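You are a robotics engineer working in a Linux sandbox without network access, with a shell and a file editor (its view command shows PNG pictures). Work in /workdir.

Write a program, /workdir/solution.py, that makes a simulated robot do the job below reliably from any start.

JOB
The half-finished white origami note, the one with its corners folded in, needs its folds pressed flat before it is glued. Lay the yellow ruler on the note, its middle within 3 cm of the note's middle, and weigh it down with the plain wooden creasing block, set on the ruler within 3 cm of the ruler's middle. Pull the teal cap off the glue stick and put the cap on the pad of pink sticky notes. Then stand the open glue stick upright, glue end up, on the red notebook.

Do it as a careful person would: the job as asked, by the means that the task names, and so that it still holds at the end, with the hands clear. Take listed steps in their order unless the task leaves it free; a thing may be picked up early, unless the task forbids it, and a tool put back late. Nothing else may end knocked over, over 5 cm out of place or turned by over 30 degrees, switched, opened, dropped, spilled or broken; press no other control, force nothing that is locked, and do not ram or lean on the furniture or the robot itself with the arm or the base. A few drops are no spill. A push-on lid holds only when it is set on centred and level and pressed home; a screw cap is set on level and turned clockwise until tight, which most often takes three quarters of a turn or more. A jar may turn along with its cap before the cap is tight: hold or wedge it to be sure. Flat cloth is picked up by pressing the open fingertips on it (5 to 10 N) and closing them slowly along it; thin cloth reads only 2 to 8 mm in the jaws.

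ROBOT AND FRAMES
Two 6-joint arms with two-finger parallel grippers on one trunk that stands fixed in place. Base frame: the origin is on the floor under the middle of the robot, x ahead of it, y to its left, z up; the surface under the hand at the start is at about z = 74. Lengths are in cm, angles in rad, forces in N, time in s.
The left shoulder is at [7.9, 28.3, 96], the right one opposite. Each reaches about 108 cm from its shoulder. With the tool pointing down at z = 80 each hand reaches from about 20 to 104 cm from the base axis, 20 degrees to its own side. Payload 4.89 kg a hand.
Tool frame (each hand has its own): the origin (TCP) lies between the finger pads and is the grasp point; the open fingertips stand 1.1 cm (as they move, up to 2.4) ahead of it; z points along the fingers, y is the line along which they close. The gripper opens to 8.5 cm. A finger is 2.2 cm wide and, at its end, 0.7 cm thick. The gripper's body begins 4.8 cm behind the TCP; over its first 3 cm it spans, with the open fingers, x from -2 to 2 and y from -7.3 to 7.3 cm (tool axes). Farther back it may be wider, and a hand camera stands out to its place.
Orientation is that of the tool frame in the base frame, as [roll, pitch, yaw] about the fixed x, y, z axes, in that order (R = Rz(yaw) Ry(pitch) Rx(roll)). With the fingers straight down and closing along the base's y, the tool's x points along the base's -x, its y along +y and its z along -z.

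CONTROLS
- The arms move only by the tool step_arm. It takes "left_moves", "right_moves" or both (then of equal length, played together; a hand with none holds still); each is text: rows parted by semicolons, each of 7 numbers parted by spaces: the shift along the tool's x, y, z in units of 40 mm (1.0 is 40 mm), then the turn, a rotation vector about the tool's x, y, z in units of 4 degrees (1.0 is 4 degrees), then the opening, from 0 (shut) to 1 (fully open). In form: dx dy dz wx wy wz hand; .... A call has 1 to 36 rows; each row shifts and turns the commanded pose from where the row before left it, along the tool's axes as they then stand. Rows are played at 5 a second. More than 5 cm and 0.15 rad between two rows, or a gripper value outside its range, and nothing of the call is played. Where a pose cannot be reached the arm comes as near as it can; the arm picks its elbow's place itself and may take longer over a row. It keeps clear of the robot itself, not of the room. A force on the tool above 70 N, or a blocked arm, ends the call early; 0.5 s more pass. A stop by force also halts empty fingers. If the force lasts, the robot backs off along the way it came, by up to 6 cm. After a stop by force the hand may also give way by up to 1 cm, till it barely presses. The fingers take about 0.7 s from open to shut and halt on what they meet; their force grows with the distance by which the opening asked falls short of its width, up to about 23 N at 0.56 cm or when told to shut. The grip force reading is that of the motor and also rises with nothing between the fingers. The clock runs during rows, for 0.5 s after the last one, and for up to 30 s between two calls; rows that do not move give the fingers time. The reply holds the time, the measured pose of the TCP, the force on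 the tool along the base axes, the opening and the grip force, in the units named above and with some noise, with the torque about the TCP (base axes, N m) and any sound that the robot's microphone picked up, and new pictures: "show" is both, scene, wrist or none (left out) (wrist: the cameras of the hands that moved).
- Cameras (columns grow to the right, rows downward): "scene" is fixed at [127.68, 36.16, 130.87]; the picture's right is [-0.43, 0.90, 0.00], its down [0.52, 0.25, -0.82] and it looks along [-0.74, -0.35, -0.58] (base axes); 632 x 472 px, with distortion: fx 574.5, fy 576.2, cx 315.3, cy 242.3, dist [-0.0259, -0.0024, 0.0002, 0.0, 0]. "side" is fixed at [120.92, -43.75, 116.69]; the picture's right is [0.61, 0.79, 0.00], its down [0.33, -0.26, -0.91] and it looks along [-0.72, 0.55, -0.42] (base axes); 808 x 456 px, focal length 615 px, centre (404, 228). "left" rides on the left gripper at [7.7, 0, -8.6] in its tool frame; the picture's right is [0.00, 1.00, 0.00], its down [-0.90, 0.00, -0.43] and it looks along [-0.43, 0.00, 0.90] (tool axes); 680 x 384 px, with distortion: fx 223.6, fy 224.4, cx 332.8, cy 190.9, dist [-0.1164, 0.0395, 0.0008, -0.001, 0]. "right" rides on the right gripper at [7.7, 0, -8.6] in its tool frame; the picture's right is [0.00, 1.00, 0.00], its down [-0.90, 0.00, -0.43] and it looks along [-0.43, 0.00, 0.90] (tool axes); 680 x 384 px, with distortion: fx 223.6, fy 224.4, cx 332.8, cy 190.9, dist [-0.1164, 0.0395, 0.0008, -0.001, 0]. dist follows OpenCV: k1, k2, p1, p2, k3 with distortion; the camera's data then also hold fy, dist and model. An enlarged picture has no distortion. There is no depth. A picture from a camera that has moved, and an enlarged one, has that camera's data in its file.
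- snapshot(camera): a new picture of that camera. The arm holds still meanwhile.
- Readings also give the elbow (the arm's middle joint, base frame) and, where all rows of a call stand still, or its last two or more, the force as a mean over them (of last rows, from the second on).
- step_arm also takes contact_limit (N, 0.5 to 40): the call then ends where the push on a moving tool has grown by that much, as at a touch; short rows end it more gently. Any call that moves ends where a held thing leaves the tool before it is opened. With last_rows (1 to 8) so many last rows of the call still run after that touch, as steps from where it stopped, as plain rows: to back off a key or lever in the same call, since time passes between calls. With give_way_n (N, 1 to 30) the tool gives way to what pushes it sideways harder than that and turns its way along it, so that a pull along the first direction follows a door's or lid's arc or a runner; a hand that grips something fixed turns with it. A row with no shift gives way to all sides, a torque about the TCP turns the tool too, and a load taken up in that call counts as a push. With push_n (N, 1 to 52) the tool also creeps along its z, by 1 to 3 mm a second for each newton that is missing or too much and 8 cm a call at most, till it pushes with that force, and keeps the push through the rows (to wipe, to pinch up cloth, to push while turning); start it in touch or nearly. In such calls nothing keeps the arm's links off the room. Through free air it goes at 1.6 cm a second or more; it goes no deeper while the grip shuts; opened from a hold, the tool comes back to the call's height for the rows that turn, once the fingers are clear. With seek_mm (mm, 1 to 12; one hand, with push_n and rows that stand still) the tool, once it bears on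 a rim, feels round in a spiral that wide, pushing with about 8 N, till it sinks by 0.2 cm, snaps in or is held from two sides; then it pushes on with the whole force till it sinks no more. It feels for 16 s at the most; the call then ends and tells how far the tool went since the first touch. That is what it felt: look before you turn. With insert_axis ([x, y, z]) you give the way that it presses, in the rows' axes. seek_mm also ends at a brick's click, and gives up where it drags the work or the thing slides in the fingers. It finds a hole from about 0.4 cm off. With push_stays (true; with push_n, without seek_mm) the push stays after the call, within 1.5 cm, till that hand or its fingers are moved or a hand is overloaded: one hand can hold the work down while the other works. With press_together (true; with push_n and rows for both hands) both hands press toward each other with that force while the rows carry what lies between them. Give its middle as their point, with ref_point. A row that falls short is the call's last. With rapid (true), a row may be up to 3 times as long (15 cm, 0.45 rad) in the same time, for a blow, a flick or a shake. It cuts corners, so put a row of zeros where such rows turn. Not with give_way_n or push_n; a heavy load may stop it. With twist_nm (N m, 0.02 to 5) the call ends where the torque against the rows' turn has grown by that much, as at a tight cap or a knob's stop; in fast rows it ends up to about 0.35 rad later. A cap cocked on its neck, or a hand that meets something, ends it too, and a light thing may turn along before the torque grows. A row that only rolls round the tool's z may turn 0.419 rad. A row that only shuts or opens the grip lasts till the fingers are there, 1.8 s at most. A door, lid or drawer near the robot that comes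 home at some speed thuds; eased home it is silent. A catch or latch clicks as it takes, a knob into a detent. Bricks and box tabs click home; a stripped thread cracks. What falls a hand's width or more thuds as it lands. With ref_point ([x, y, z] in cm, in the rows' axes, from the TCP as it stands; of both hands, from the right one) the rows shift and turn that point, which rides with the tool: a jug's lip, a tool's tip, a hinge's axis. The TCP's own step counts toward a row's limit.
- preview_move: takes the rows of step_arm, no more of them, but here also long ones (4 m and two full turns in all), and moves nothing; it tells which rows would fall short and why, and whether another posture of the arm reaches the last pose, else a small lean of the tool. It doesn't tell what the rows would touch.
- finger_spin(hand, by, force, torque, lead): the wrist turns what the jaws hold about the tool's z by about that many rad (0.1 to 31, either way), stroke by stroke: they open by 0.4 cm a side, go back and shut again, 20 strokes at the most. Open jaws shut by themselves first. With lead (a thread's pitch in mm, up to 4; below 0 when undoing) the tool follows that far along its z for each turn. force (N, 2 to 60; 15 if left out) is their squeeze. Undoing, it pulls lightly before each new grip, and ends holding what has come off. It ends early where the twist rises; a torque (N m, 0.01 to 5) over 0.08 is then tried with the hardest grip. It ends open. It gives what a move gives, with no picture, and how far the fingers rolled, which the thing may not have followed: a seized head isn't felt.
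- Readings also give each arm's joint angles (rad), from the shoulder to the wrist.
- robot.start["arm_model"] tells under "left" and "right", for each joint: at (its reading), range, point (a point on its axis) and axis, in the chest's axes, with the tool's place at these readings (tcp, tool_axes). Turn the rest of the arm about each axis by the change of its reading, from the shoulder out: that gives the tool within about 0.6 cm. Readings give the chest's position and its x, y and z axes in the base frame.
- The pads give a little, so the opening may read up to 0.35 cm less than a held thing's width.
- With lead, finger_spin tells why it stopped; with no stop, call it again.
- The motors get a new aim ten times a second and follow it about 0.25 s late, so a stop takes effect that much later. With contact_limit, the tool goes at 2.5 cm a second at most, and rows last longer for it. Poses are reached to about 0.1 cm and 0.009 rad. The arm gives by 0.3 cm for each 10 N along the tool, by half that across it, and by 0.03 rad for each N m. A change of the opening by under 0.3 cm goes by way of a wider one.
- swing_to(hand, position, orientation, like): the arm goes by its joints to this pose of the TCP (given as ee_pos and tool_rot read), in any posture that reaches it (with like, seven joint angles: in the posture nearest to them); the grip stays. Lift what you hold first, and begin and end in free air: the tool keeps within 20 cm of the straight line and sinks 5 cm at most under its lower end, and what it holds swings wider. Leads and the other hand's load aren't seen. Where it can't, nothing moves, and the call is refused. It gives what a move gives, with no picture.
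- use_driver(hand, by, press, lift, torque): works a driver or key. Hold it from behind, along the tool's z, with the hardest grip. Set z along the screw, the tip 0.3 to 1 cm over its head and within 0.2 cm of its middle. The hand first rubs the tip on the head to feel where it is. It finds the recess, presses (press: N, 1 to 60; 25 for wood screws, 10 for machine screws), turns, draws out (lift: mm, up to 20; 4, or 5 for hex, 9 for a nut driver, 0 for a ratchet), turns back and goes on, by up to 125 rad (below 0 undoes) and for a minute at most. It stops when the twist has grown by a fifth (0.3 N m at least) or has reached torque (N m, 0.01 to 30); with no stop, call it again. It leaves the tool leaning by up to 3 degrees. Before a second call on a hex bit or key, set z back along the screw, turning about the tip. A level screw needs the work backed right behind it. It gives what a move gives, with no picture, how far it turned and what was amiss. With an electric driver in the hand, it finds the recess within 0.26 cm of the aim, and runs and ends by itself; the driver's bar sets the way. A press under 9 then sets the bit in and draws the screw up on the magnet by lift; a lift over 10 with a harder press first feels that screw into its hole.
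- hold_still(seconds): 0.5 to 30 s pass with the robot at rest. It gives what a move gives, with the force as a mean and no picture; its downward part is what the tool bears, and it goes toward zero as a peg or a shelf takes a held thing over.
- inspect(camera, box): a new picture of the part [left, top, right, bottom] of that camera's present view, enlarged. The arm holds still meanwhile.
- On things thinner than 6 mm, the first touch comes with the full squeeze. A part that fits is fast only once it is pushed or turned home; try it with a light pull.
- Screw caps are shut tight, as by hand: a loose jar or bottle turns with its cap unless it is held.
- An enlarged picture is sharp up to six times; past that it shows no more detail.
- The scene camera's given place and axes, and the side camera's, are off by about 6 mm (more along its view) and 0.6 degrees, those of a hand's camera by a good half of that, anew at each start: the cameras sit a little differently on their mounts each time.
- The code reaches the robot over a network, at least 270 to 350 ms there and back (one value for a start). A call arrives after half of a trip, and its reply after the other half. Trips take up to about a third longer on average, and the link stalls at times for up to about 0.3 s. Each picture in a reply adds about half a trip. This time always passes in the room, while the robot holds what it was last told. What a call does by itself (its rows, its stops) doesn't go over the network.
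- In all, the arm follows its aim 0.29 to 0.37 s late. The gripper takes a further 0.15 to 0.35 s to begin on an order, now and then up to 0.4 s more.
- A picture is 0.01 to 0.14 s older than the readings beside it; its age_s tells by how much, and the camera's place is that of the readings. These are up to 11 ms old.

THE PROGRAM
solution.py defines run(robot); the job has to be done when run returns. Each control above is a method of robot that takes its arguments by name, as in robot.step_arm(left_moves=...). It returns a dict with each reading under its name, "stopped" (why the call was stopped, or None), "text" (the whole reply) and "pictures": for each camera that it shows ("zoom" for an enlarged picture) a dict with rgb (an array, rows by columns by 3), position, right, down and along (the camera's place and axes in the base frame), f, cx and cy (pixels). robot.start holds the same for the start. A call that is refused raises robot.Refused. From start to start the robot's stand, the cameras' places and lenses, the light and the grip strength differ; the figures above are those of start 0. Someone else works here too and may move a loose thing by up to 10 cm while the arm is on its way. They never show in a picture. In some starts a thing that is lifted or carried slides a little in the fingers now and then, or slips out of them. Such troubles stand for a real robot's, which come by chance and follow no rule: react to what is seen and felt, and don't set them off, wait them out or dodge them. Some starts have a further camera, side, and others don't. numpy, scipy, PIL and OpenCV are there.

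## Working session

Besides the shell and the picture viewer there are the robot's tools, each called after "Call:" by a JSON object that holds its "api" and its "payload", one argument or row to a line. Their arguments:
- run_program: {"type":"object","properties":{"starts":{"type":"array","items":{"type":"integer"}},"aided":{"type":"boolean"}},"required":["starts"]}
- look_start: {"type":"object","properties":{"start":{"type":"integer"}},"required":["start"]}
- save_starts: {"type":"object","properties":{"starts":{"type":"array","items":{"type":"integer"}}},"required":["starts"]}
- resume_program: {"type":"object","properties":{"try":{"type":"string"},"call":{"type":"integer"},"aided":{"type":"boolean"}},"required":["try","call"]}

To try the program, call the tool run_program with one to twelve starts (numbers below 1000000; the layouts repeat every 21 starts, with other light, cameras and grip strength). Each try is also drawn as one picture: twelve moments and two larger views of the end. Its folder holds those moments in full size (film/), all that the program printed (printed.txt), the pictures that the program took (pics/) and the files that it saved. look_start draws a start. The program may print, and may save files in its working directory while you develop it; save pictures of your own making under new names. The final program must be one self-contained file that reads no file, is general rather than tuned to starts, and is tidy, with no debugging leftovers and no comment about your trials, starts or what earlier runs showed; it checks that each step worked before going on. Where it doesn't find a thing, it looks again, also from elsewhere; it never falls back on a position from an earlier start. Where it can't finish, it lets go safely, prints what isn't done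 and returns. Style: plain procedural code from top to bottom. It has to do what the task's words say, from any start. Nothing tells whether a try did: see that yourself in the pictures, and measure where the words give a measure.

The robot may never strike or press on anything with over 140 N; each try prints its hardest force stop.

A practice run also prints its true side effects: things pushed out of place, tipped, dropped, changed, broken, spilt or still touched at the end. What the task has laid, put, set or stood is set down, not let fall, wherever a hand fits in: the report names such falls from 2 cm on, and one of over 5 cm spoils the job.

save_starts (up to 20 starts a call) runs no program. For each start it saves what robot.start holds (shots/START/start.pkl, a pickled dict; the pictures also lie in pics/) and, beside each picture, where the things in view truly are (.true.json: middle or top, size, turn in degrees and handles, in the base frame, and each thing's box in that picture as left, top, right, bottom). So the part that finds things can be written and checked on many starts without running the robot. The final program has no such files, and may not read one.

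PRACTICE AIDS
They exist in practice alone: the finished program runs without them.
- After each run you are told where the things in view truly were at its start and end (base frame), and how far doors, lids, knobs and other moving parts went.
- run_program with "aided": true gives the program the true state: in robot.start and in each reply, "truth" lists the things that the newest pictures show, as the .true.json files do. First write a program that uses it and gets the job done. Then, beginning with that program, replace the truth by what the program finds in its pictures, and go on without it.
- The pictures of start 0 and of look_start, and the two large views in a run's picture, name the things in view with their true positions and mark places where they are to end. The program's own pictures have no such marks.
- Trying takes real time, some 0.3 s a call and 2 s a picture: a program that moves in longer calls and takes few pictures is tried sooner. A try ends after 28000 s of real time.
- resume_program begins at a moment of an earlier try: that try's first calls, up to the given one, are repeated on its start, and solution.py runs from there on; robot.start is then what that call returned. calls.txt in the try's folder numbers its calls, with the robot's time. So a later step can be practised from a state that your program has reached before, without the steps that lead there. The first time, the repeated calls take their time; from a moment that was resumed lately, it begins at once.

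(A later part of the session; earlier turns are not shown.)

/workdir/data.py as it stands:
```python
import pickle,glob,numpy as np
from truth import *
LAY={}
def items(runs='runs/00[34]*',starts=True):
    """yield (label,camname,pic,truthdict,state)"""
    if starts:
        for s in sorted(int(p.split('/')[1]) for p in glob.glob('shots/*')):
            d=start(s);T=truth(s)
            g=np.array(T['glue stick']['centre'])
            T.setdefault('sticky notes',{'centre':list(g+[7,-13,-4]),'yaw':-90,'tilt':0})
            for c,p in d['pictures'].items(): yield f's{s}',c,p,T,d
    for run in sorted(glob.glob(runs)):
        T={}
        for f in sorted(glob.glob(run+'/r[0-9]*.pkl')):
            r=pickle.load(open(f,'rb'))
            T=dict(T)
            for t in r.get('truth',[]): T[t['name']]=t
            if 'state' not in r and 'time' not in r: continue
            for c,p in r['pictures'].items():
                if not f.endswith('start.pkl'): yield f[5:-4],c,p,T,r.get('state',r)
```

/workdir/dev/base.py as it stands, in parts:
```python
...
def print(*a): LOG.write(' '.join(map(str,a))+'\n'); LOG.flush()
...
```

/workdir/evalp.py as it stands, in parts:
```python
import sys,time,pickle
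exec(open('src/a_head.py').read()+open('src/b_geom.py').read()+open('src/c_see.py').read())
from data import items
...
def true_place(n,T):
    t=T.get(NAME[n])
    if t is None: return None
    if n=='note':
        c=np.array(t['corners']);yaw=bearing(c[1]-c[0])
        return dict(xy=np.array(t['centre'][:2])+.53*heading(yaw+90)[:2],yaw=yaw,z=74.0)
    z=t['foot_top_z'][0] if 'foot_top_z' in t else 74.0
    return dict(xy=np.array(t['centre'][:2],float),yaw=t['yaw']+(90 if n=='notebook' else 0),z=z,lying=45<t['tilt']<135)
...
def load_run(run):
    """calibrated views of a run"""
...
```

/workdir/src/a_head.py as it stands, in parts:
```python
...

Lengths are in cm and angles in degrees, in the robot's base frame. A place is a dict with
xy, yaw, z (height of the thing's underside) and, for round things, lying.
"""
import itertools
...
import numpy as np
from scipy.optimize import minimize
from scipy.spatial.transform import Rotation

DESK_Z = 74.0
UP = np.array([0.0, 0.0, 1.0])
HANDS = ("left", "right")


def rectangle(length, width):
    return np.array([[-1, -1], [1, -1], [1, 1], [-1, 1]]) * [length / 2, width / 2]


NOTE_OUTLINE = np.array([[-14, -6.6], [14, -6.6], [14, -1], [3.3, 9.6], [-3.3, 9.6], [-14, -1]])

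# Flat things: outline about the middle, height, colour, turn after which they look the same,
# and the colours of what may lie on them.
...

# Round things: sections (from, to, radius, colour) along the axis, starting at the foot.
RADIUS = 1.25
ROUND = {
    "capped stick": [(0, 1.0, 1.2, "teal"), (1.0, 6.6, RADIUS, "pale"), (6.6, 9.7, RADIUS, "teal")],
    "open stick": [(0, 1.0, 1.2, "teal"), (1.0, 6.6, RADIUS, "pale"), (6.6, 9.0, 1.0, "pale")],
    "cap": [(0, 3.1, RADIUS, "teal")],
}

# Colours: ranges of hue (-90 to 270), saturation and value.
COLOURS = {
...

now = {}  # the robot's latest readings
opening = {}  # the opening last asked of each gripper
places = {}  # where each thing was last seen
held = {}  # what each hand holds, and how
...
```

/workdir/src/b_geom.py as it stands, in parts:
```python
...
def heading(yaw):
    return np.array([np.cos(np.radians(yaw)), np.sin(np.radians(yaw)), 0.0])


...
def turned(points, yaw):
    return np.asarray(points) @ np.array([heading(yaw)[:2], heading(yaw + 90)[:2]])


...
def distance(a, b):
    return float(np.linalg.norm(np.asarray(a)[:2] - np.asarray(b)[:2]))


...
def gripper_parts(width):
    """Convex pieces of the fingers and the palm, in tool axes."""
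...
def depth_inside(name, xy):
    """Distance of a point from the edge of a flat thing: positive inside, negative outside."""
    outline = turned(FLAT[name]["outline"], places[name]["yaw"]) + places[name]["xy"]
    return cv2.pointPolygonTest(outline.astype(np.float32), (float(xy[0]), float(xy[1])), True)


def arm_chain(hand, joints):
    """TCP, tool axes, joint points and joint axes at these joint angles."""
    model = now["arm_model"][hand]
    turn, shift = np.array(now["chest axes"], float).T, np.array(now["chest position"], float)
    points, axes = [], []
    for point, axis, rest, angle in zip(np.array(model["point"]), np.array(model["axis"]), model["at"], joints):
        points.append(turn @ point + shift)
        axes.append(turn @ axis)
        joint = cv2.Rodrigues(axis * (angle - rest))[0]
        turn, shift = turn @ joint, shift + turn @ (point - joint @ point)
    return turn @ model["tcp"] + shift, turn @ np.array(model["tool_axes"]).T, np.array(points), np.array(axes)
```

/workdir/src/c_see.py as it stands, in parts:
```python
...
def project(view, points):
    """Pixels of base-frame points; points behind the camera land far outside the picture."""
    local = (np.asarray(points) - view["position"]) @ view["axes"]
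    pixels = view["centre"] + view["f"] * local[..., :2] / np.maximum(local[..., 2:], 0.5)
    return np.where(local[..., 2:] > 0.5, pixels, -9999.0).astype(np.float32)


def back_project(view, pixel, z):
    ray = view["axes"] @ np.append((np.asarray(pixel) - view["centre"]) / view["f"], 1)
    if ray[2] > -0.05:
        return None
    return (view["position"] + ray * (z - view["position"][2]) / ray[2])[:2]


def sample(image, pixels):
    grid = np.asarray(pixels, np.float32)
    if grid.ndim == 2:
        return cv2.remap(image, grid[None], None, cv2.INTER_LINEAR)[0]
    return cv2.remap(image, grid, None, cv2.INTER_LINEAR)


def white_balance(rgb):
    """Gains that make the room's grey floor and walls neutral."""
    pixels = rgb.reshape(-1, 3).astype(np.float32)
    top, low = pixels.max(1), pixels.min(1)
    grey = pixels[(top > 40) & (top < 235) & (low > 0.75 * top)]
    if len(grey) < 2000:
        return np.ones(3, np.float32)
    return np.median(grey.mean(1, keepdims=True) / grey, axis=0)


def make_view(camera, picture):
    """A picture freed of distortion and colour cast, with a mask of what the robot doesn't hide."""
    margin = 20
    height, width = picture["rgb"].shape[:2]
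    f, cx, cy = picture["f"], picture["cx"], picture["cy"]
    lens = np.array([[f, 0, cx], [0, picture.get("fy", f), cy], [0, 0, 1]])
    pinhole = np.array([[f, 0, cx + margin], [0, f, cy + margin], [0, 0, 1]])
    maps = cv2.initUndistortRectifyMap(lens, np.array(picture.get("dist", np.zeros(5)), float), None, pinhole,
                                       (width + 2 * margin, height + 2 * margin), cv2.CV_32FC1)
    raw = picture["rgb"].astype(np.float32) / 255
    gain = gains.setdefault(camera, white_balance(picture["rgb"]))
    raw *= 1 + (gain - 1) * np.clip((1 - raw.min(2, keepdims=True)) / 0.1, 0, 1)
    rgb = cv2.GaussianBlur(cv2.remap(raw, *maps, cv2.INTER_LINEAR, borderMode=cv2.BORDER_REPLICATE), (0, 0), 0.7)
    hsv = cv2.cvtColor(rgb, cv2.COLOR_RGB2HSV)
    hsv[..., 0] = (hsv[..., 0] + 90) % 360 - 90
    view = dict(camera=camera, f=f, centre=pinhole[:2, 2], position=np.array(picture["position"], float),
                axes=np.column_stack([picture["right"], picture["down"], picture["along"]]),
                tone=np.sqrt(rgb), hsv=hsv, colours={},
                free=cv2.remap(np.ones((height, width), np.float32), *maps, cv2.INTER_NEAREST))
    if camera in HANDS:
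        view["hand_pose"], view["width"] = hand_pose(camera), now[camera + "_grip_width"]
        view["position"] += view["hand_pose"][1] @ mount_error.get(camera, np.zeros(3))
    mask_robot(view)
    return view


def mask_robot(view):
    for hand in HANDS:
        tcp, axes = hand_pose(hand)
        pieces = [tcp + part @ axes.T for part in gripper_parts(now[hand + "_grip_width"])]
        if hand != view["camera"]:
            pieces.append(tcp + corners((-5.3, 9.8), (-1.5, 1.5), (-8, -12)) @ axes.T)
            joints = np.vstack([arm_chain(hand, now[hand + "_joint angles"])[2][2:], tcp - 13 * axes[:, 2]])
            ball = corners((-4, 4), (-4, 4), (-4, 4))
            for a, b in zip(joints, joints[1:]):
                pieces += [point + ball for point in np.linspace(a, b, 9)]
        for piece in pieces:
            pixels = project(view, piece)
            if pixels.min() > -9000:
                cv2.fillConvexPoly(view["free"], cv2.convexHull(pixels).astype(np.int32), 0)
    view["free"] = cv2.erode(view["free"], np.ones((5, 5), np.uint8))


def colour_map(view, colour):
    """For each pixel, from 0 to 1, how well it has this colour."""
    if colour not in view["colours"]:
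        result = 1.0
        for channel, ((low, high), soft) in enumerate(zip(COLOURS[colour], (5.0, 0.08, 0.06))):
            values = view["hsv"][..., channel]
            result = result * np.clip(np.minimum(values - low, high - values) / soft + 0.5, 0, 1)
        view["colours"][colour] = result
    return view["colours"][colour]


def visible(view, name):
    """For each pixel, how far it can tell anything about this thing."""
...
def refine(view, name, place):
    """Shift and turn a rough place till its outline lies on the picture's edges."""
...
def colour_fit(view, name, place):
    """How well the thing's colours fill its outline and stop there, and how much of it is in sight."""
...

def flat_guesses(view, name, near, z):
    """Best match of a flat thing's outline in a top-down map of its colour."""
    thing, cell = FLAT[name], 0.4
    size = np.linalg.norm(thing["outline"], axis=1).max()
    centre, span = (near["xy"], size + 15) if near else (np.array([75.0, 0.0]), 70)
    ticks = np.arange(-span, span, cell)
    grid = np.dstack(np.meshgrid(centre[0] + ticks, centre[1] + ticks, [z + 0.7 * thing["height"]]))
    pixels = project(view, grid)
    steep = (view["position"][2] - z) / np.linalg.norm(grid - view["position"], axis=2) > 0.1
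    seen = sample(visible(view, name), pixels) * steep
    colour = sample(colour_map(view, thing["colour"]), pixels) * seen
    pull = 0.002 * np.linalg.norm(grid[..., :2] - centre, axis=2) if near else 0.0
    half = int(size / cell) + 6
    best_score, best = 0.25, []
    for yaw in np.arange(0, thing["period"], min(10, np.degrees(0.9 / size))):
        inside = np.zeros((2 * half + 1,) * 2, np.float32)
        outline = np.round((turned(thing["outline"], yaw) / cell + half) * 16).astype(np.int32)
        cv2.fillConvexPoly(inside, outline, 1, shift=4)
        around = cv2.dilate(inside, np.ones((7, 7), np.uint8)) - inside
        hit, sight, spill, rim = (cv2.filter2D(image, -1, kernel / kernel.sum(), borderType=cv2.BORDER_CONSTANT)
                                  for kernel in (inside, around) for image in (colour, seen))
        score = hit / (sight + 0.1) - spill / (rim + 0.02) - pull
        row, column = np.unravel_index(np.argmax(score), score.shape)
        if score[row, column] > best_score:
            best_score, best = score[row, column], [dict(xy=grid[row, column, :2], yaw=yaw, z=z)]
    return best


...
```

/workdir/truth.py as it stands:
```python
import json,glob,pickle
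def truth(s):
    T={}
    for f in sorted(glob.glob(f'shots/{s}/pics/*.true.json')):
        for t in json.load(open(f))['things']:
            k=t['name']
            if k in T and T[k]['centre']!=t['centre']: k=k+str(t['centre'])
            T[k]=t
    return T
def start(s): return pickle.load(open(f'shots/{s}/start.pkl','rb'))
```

```bash
cd /workdir; python3 - <<'E'
import re
s=open('src/a_head.py').read()
s=s.replace('''Lengths are in cm and angles in degrees, in the robot's base frame. A place is a dict with
xy, yaw, z (height of the thing's underside) and, for round things, lying.
''','''Lengths are in cm and angles in degrees, in the robot's base frame. A thing's place is a dict with
xy, yaw, z (height of its underside) and, for round things, lying. A hand's pose is an array of
x, y, z, yaw and tilt (see tool_axes).
''')
s=s.replace("from scipy.optimize import minimize\n","from scipy.optimize import minimize\nfrom scipy.spatial import ConvexHull\n")
s=s.replace('''DESK_Z = 74.0
''','''DESK_Z = 74.0
TRAVEL_Z = 95.0
FULL_OPENING = 8.5
''')
i=s.index('# Flat things');j=s.index('# Round things')
s=s[:i]+'''FLAP_HEIGHT = 2.1

# Flat things, each of which can lie on those before it: outline about the middle, height, colour,
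# the turn after which it looks the same, and the colours of what may lie on it.
FLAT = {
    "note": dict(outline=NOTE_OUTLINE, height=0.2, colour="white", period=360, under=["yellow", "wood"]),
    "notebook": dict(outline=rectangle(21.0, 15.5), height=1.3, colour="red", period=180, under=[]),
    "pad": dict(outline=rectangle(7.6, 7.6), height=1.0, colour="pink", period=90, under=["teal"]),
    "ruler": dict(outline=rectangle(31.2, 3.4), height=0.35, colour="yellow", period=180, under=["wood"]),
    "block": dict(outline=rectangle(8.3, 3.1), height=2.3, colour="wood", period=180, under=[]),
}

'''+s[j:]
s=s.replace("[-14, -1]])\n\nFLAP","[-14, -1]])\nFLAP")
i=s.index('# Colours');j=s.index('now = {}')
s=s[:i]+'''# Colours: ranges of hue (-90 to 270), saturation and value. Pink can be burnt out to white.
ANY = (-999, 999)
COLOURS = {
    "yellow": [((41, 70), (0.36, 2), (0.12, 2))],
    "wood": [((28, 42), (0.2, 0.66), (0.12, 2))],
    "white": [(ANY, (-1, 0.14), (0.5, 2))],
    "pink": [((-80, -2), (0.04, 0.42), (0.3, 2)), (ANY, (-1, 0.13), (0.97, 2))],
    "red": [((-18, 9.5), (0.16, 2), (0.06, 2))],
    "teal": [((160, 205), (0.16, 2), (0.03, 2))],
    "pale": [(ANY, (-1, 0.48), (0.1, 2))],
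}
FLOOR_TINT = np.array([1.015, 1.005, 0.98], np.float32)

'''+s[j:]+'''

class Trouble(Exception):
    """A step didn't go as planned."""
'''
open('src/a_head.py','w').write(s)

s=open('src/c_see.py').read()
s=s.replace('''"""Gains that make the room's grey floor and walls neutral."""''','''"""Gains that give the room's grey floor and walls their own tint."""''')
s=s.replace("return np.median(grey.mean(1, keepdims=True) / grey, axis=0)","return FLOOR_TINT * np.median(grey.mean(1, keepdims=True) / grey, axis=0)")
s=s.replace("np.clip((1 - raw.min(2, keepdims=True)) / 0.1, 0, 1)","np.clip((0.98 - raw.max(2, keepdims=True)) / 0.08, 0, 1)")
s=s.replace('''        pieces = [tcp + part @ axes.T for part in gripper_parts(now[hand + "_grip_width"])]
''','''        parts = gripper_parts(now[hand + "_grip_width"]) + held.get(hand, {}).get("parts", [])
        pieces = [tcp + part @ axes.T for part in parts]
''')
s=s.replace('''        result = 1.0
        for channel, ((low, high), soft) in enumerate(zip(COLOURS[colour], (5.0, 0.08, 0.06))):
            values = view["hsv"][..., channel]
            result = result * np.clip(np.minimum(values - low, high - values) / soft + 0.5, 0, 1)
        view["colours"][colour] = result
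''','''        ranges = np.array(COLOURS[colour], np.float32)[:, None, None]
        inside = np.minimum(view["hsv"] - ranges[..., 0], ranges[..., 1] - view["hsv"])
        view["colours"][colour] = np.clip(inside / np.float32([5, 0.08, 0.06]) + 0.5, 0, 1).prod(3).max(0)
''')
i=s.index('def flat_guesses')
s=s[:i]+'''def flat_guesses(view, name, near):
    """The best two matches of a flat thing's outline in a top-down map of its colour."""
    thing, cell = FLAT[name], 0.4
    size = np.linalg.norm(thing["outline"], axis=1).max()
    centre, span = (near["xy"], size + 15) if near else (DESK_MIDDLE, 70)
    z = support_z(name, centre) if near else DESK_Z
    ticks = np.arange(-span, span, cell)
    grid = np.dstack(np.meshgrid(centre[0] + ticks, centre[1] + ticks, [z + 0.7 * thing["height"]]))
    pixels = project(view, grid)
    steep = (view["position"][2] - z) / np.linalg.norm(grid - view["position"], axis=2) > 0.1
    seen = sample(visible(view, name), pixels) * steep
    colour = sample(colour_map(view, thing["colour"]), pixels) * seen
    half = int(size / cell) + 6
    yaws, scores = np.arange(0, thing["period"], min(10, np.degrees(0.9 / size))), []
    for yaw in yaws:
        inside = np.zeros((2 * half + 1,) * 2, np.float32)
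        outline = np.round((turned(thing["outline"], yaw) / cell + half) * 16).astype(np.int32)
        cv2.fillConvexPoly(inside, outline, 1, shift=4)
        around = cv2.dilate(inside, np.ones((7, 7), np.uint8)) - inside
        hit, sight, spill, rim = (cv2.filter2D(image, -1, kernel / kernel.sum(), borderType=cv2.BORDER_CONSTANT)
                                  for kernel in (inside, around) for image in (colour, seen))
        scores.append(hit / (sight + 0.1) - spill / (rim + 0.02))
    score = np.max(scores, axis=0) - (0.003 * np.linalg.norm(grid[..., :2] - centre, axis=2) if near else 0)
    guesses = []
    while len(guesses) < 2 and score.max() > 0.25:
        row, column = np.unravel_index(np.argmax(score), score.shape)
        xy = grid[row, column, :2]
        guesses.append(dict(xy=xy, yaw=yaws[np.argmax([s[row, column] for s in scores])], z=support_z(name, xy)))
        score[np.linalg.norm(grid[..., :2] - xy, axis=2) < 1.2 * size] = 0
    return guesses


def round_guesses(view, name, near):
    """The likeliest places, standing or lying, that put a teal section on a teal patch of the picture."""
    teal = np.uint8(colour_map(view, "teal") * view["free"] > 0.5)
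    _, _, stats, middles = cv2.connectedComponentsWithStats(teal)
    start, end = [section[:2] for section in ROUND[name] if section[3] == "teal"][-1]
    level, length = (start + end) / 2, ROUND[name][-1][1]
    standing, lying = [], []
    for pixel in middles[1:][stats[1:, cv2.CC_STAT_AREA] >= 8]:
        for z in DESK_Z + np.array([0, FLAT["pad"]["height"], FLAT["notebook"]["height"]]):
            standing.append(dict(xy=back_project(view, pixel, z + level), yaw=0.0, z=z, lying=False))
            xy = back_project(view, pixel, z + RADIUS)
            lying += [dict(xy=xy + (length / 2 - level) * heading(yaw)[:2], yaw=yaw, z=z, lying=True)
                      for yaw in range(0, 360, 15)]
    if near:
        standing.append(dict(xy=near["xy"], yaw=0.0, z=support_z(name, near["xy"]), lying=False))
    centre, span = (near["xy"], 15) if near else (DESK_MIDDLE, 70)
    result = []
    for guesses in (standing, lying):
        guesses = [g for g in guesses
                   if distance(g["xy"], centre) < span and abs(support_z(name, g["xy"]) - g["z"]) < 0.25]
        fits = [colour_fit(view, name, guess) for guess in guesses]
        order = np.argsort([-fit * min(1, 2 * sight) for fit, sight in fits])
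        result += [guesses[i] for i in order[:2] if fits[i][0] > 0.2]
    return result


def sightings(view, name, near):
    """The places where this view may show the thing, each with a score up to 1."""
    result = []
    for guess in (flat_guesses if name in FLAT else round_guesses)(view, name, near):
        place = refine(view, name, guess)
        fit, sight = colour_fit(view, name, place)
        score = fit * min(1, 0.6 + sight / 2) - (0.08 if place.get("lying") else 0)
        if sight > 0.15 and score > 0.25:
            result.append(dict(place, score=score, camera=view["camera"]))
    return result


def detect(views, name, near=None):
    """The place on which the views agree best (within some 15 cm of `near`, if given), or None."""
    by_view = [sightings(view, name, near) for view in views]

    def backing(place):
        return sum(max([other["score"] - 0.2 for other in found if other.get("lying") == place.get("lying")
                        and distance(other["xy"], place["xy"]) < 2.5], default=0) for found in by_view)

    def merit(place):
        return backing(place) + 0.2 * place["score"] + (0.1 if place["camera"] in HANDS else 0)

    best = max(itertools.chain(*by_view), key=merit, default=None)
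    return best if best and backing(best) > 0.25 else None
'''
s=s.replace('''    if ray[2] > -0.05:
        return None
    return (view["position"] + ray * (z - view["position"][2]) / ray[2])[:2]''','''    return (view["position"] + ray * (z - view["position"][2]) / min(ray[2], -1e-3))[:2]''')
open('src/c_see.py','w').write(s)

s=open('src/a_head.py').read()
s=s.replace("TRAVEL_Z = 95.0\n","DESK_MIDDLE = np.array([75.0, 0.0])\nTRAVEL_Z = 95.0\n")
open('src/a_head.py','w').write(s)

s=open('src/b_geom.py').read()
s=s.replace('''def arm_chain(''','''def support_z(name, xy):
    """Height of the surface that this thing would rest on here."""
    lower = [other for other in itertools.takewhile(lambda other: other != name, FLAT) if other in places]
    return max([places[other]["z"] + FLAT[other]["height"] for other in lower if depth_inside(other, xy) > 0],
               default=DESK_Z)


def arm_chain(''')
open('src/b_geom.py','w').write(s)
E
cat > t1.py <<'E'
from evalp import *
import glob
from collections import defaultdict
from truth import start
res=defaultdict(list)
for run in sorted(glob.glob('runs/004*')):
    places.clear()
    V={}
    for lab,v,T in load_run(run):
        tag=lab.split('/')[1][5:]
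        V[tag]=v
        if tag=='survey':break
    st=pickle.load(open(run+'/r001_start.pkl','rb'));now.update(st)
    sc=make_view('scene',st['pictures']['scene'])
    for n in list(FLAT)+['capped stick']:
        tp=true_place(n,T);t0=time.time()
        o=[]
        for v in (V['survey'],V['surveyL'],sc):
            o.append(' '.join('%s%.1f/%.2f'%('L' if p.get('lying') else '',distance(p['xy'],tp['xy']),p['score']) for p in sightings(v,n,None)))
        print(run[14:],'%-8s'%n[:8],' | '.join(o),' %.0fs'%(time.time()-t0))
E
python3 t1.py
```

```text
1 note     0.1/0.77 69.2/0.47 | 1.3/0.78 | 1.4/0.87 74.6/0.50  15s
1 notebook 0.1/0.88 | 0.5/0.76 44.7/0.63 | 1.1/0.80 93.3/0.34  6s
1 pad      0.1/0.90 59.7/0.61 | 0.7/0.82 65.2/0.64 | 0.7/0.76 58.0/0.40  2s
1 ruler    0.0/0.94 35.6/0.52 | 0.2/0.86 46.7/0.47 | 1.1/0.88 18.3/0.48  9s
1 block    0.8/0.64 | 0.6/0.62 | 1.3/0.68  3s
1 capped s 0.3/0.72 27.2/0.27 L7.6/0.45 L1.1/0.50 | 0.6/0.63 26.8/0.32 L30.2/0.63 L11.2/0.58 | 1.1/0.58 19.4/0.35 L8.4/0.53 L8.4/0.56  3s
12 note     0.1/0.94 | 0.3/0.93 | 0.4/0.76 84.9/0.42  16s
12 notebook 0.4/0.85 | 0.2/0.90 42.3/0.72 | 0.3/0.90  6s
12 pad      0.2/0.83 | 0.2/0.83 19.6/0.45 | 0.5/0.71  2s
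12 ruler     | 0.2/0.87 | 0.2/0.79 18.0/0.30  8s
12 block    0.3/0.79 60.5/0.33 | 0.0/0.70 | 0.8/0.58  3s
12 capped s 0.1/0.71 L0.5/0.43 L43.8/0.42 | 33.1/0.62 0.1/0.62 L10.5/0.55 L10.5/0.54 | 0.5/0.67 L2.2/0.47 L2.2/0.47  2s
14 note     0.1/0.80 71.3/0.45 | 0.2/0.77 71.7/0.48 | 0.5/0.89 105.3/0.25  15s
14 notebook 0.1/0.86 94.8/0.29 | 45.0/0.58 0.7/0.75 | 1.5/0.79 45.0/0.58  6s
14 pad      0.2/0.92 59.7/0.68 | 0.3/0.88 48.9/0.66 | 0.8/0.96 21.7/0.42  2s
14 ruler    0.2/0.91 17.7/0.46 | 0.2/0.92 | 0.7/0.87 48.3/0.33  8s
14 block    0.2/0.83 57.4/0.26 | 0.2/0.70 87.8/0.27 | 0.7/0.72 4.4/0.28  3s
14 capped s 0.4/0.70 L43.0/0.53 L42.4/0.50 | 0.4/0.60 25.6/0.25 L10.9/0.56 L10.9/0.56 | 0.8/0.82 29.4/0.40 L11.2/0.42 L37.6/0.32  2s
18 note     0.2/0.95 71.5/0.53 | 0.6/0.88 80.2/0.55 | 0.9/0.96  15s
18 notebook 0.3/0.82 96.6/0.27 | 0.3/0.90 44.4/0.62 | 46.4/0.67 2.0/0.85  6s
18 pad      0.3/0.85 20.1/0.36 | 0.5/0.84 | 1.3/0.93 18.3/0.48  2s
18 ruler    0.4/0.88 18.8/0.33 | 0.1/0.88 | 1.6/0.89 50.2/0.30  8s
18 block    0.7/0.65 71.0/0.28 | 0.4/0.58 64.3/0.27 | 2.2/0.66  3s
18 capped s 0.6/0.63 L2.0/0.48 L43.5/0.34 | 0.7/0.60 31.8/0.52 L10.6/0.55 L36.3/0.51 | 1.3/0.72 L3.1/0.49 L40.6/0.35  3s
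2 note     0.2/0.85 71.3/0.55 | 1.0/0.79 71.9/0.45 | 0.8/0.92 117.5/0.37  17s
2 notebook 1.4/0.87 95.5/0.30 | 44.7/0.63 0.7/0.78 | 0.7/0.87 44.9/0.61  7s
2 pad      0.3/0.95 60.1/0.78 | 0.4/0.81 31.8/0.40 |   2s
2 ruler    0.3/0.89 18.9/0.26 | 0.2/0.90 49.4/0.25 | 0.9/0.82 45.8/0.41  8s
2 block    0.4/0.71 | 0.5/0.68 15.6/0.25 | 0.6/0.63  3s
2 capped s 0.4/0.72 L1.9/0.51 L8.3/0.30 | 0.7/0.59 32.2/0.44 L10.4/0.52 L37.1/0.52 | 0.7/0.84 L2.3/0.57 L8.8/0.37  3s
9 note     0.3/0.94 | 0.4/0.94 | 1.0/0.90  16s
9 notebook 0.4/0.86 | 0.4/0.89 42.6/0.72 | 0.8/0.85  6s
9 pad      0.3/0.86 | 0.5/0.78 19.6/0.41 | 1.3/0.78 60.1/0.33  2s
9 ruler     | 0.2/0.85 | 0.5/0.87 17.8/0.41  7s
9 block    0.1/0.83 72.2/0.40 | 0.5/0.68 | 0.6/0.67  3s
9 capped s 0.3/0.70 L0.2/0.44 L0.2/0.44 | 0.6/0.67 34.3/0.38 L9.8/0.53 L9.7/0.52 | 0.8/0.74 L11.2/0.50 L10.9/0.42  2s
```

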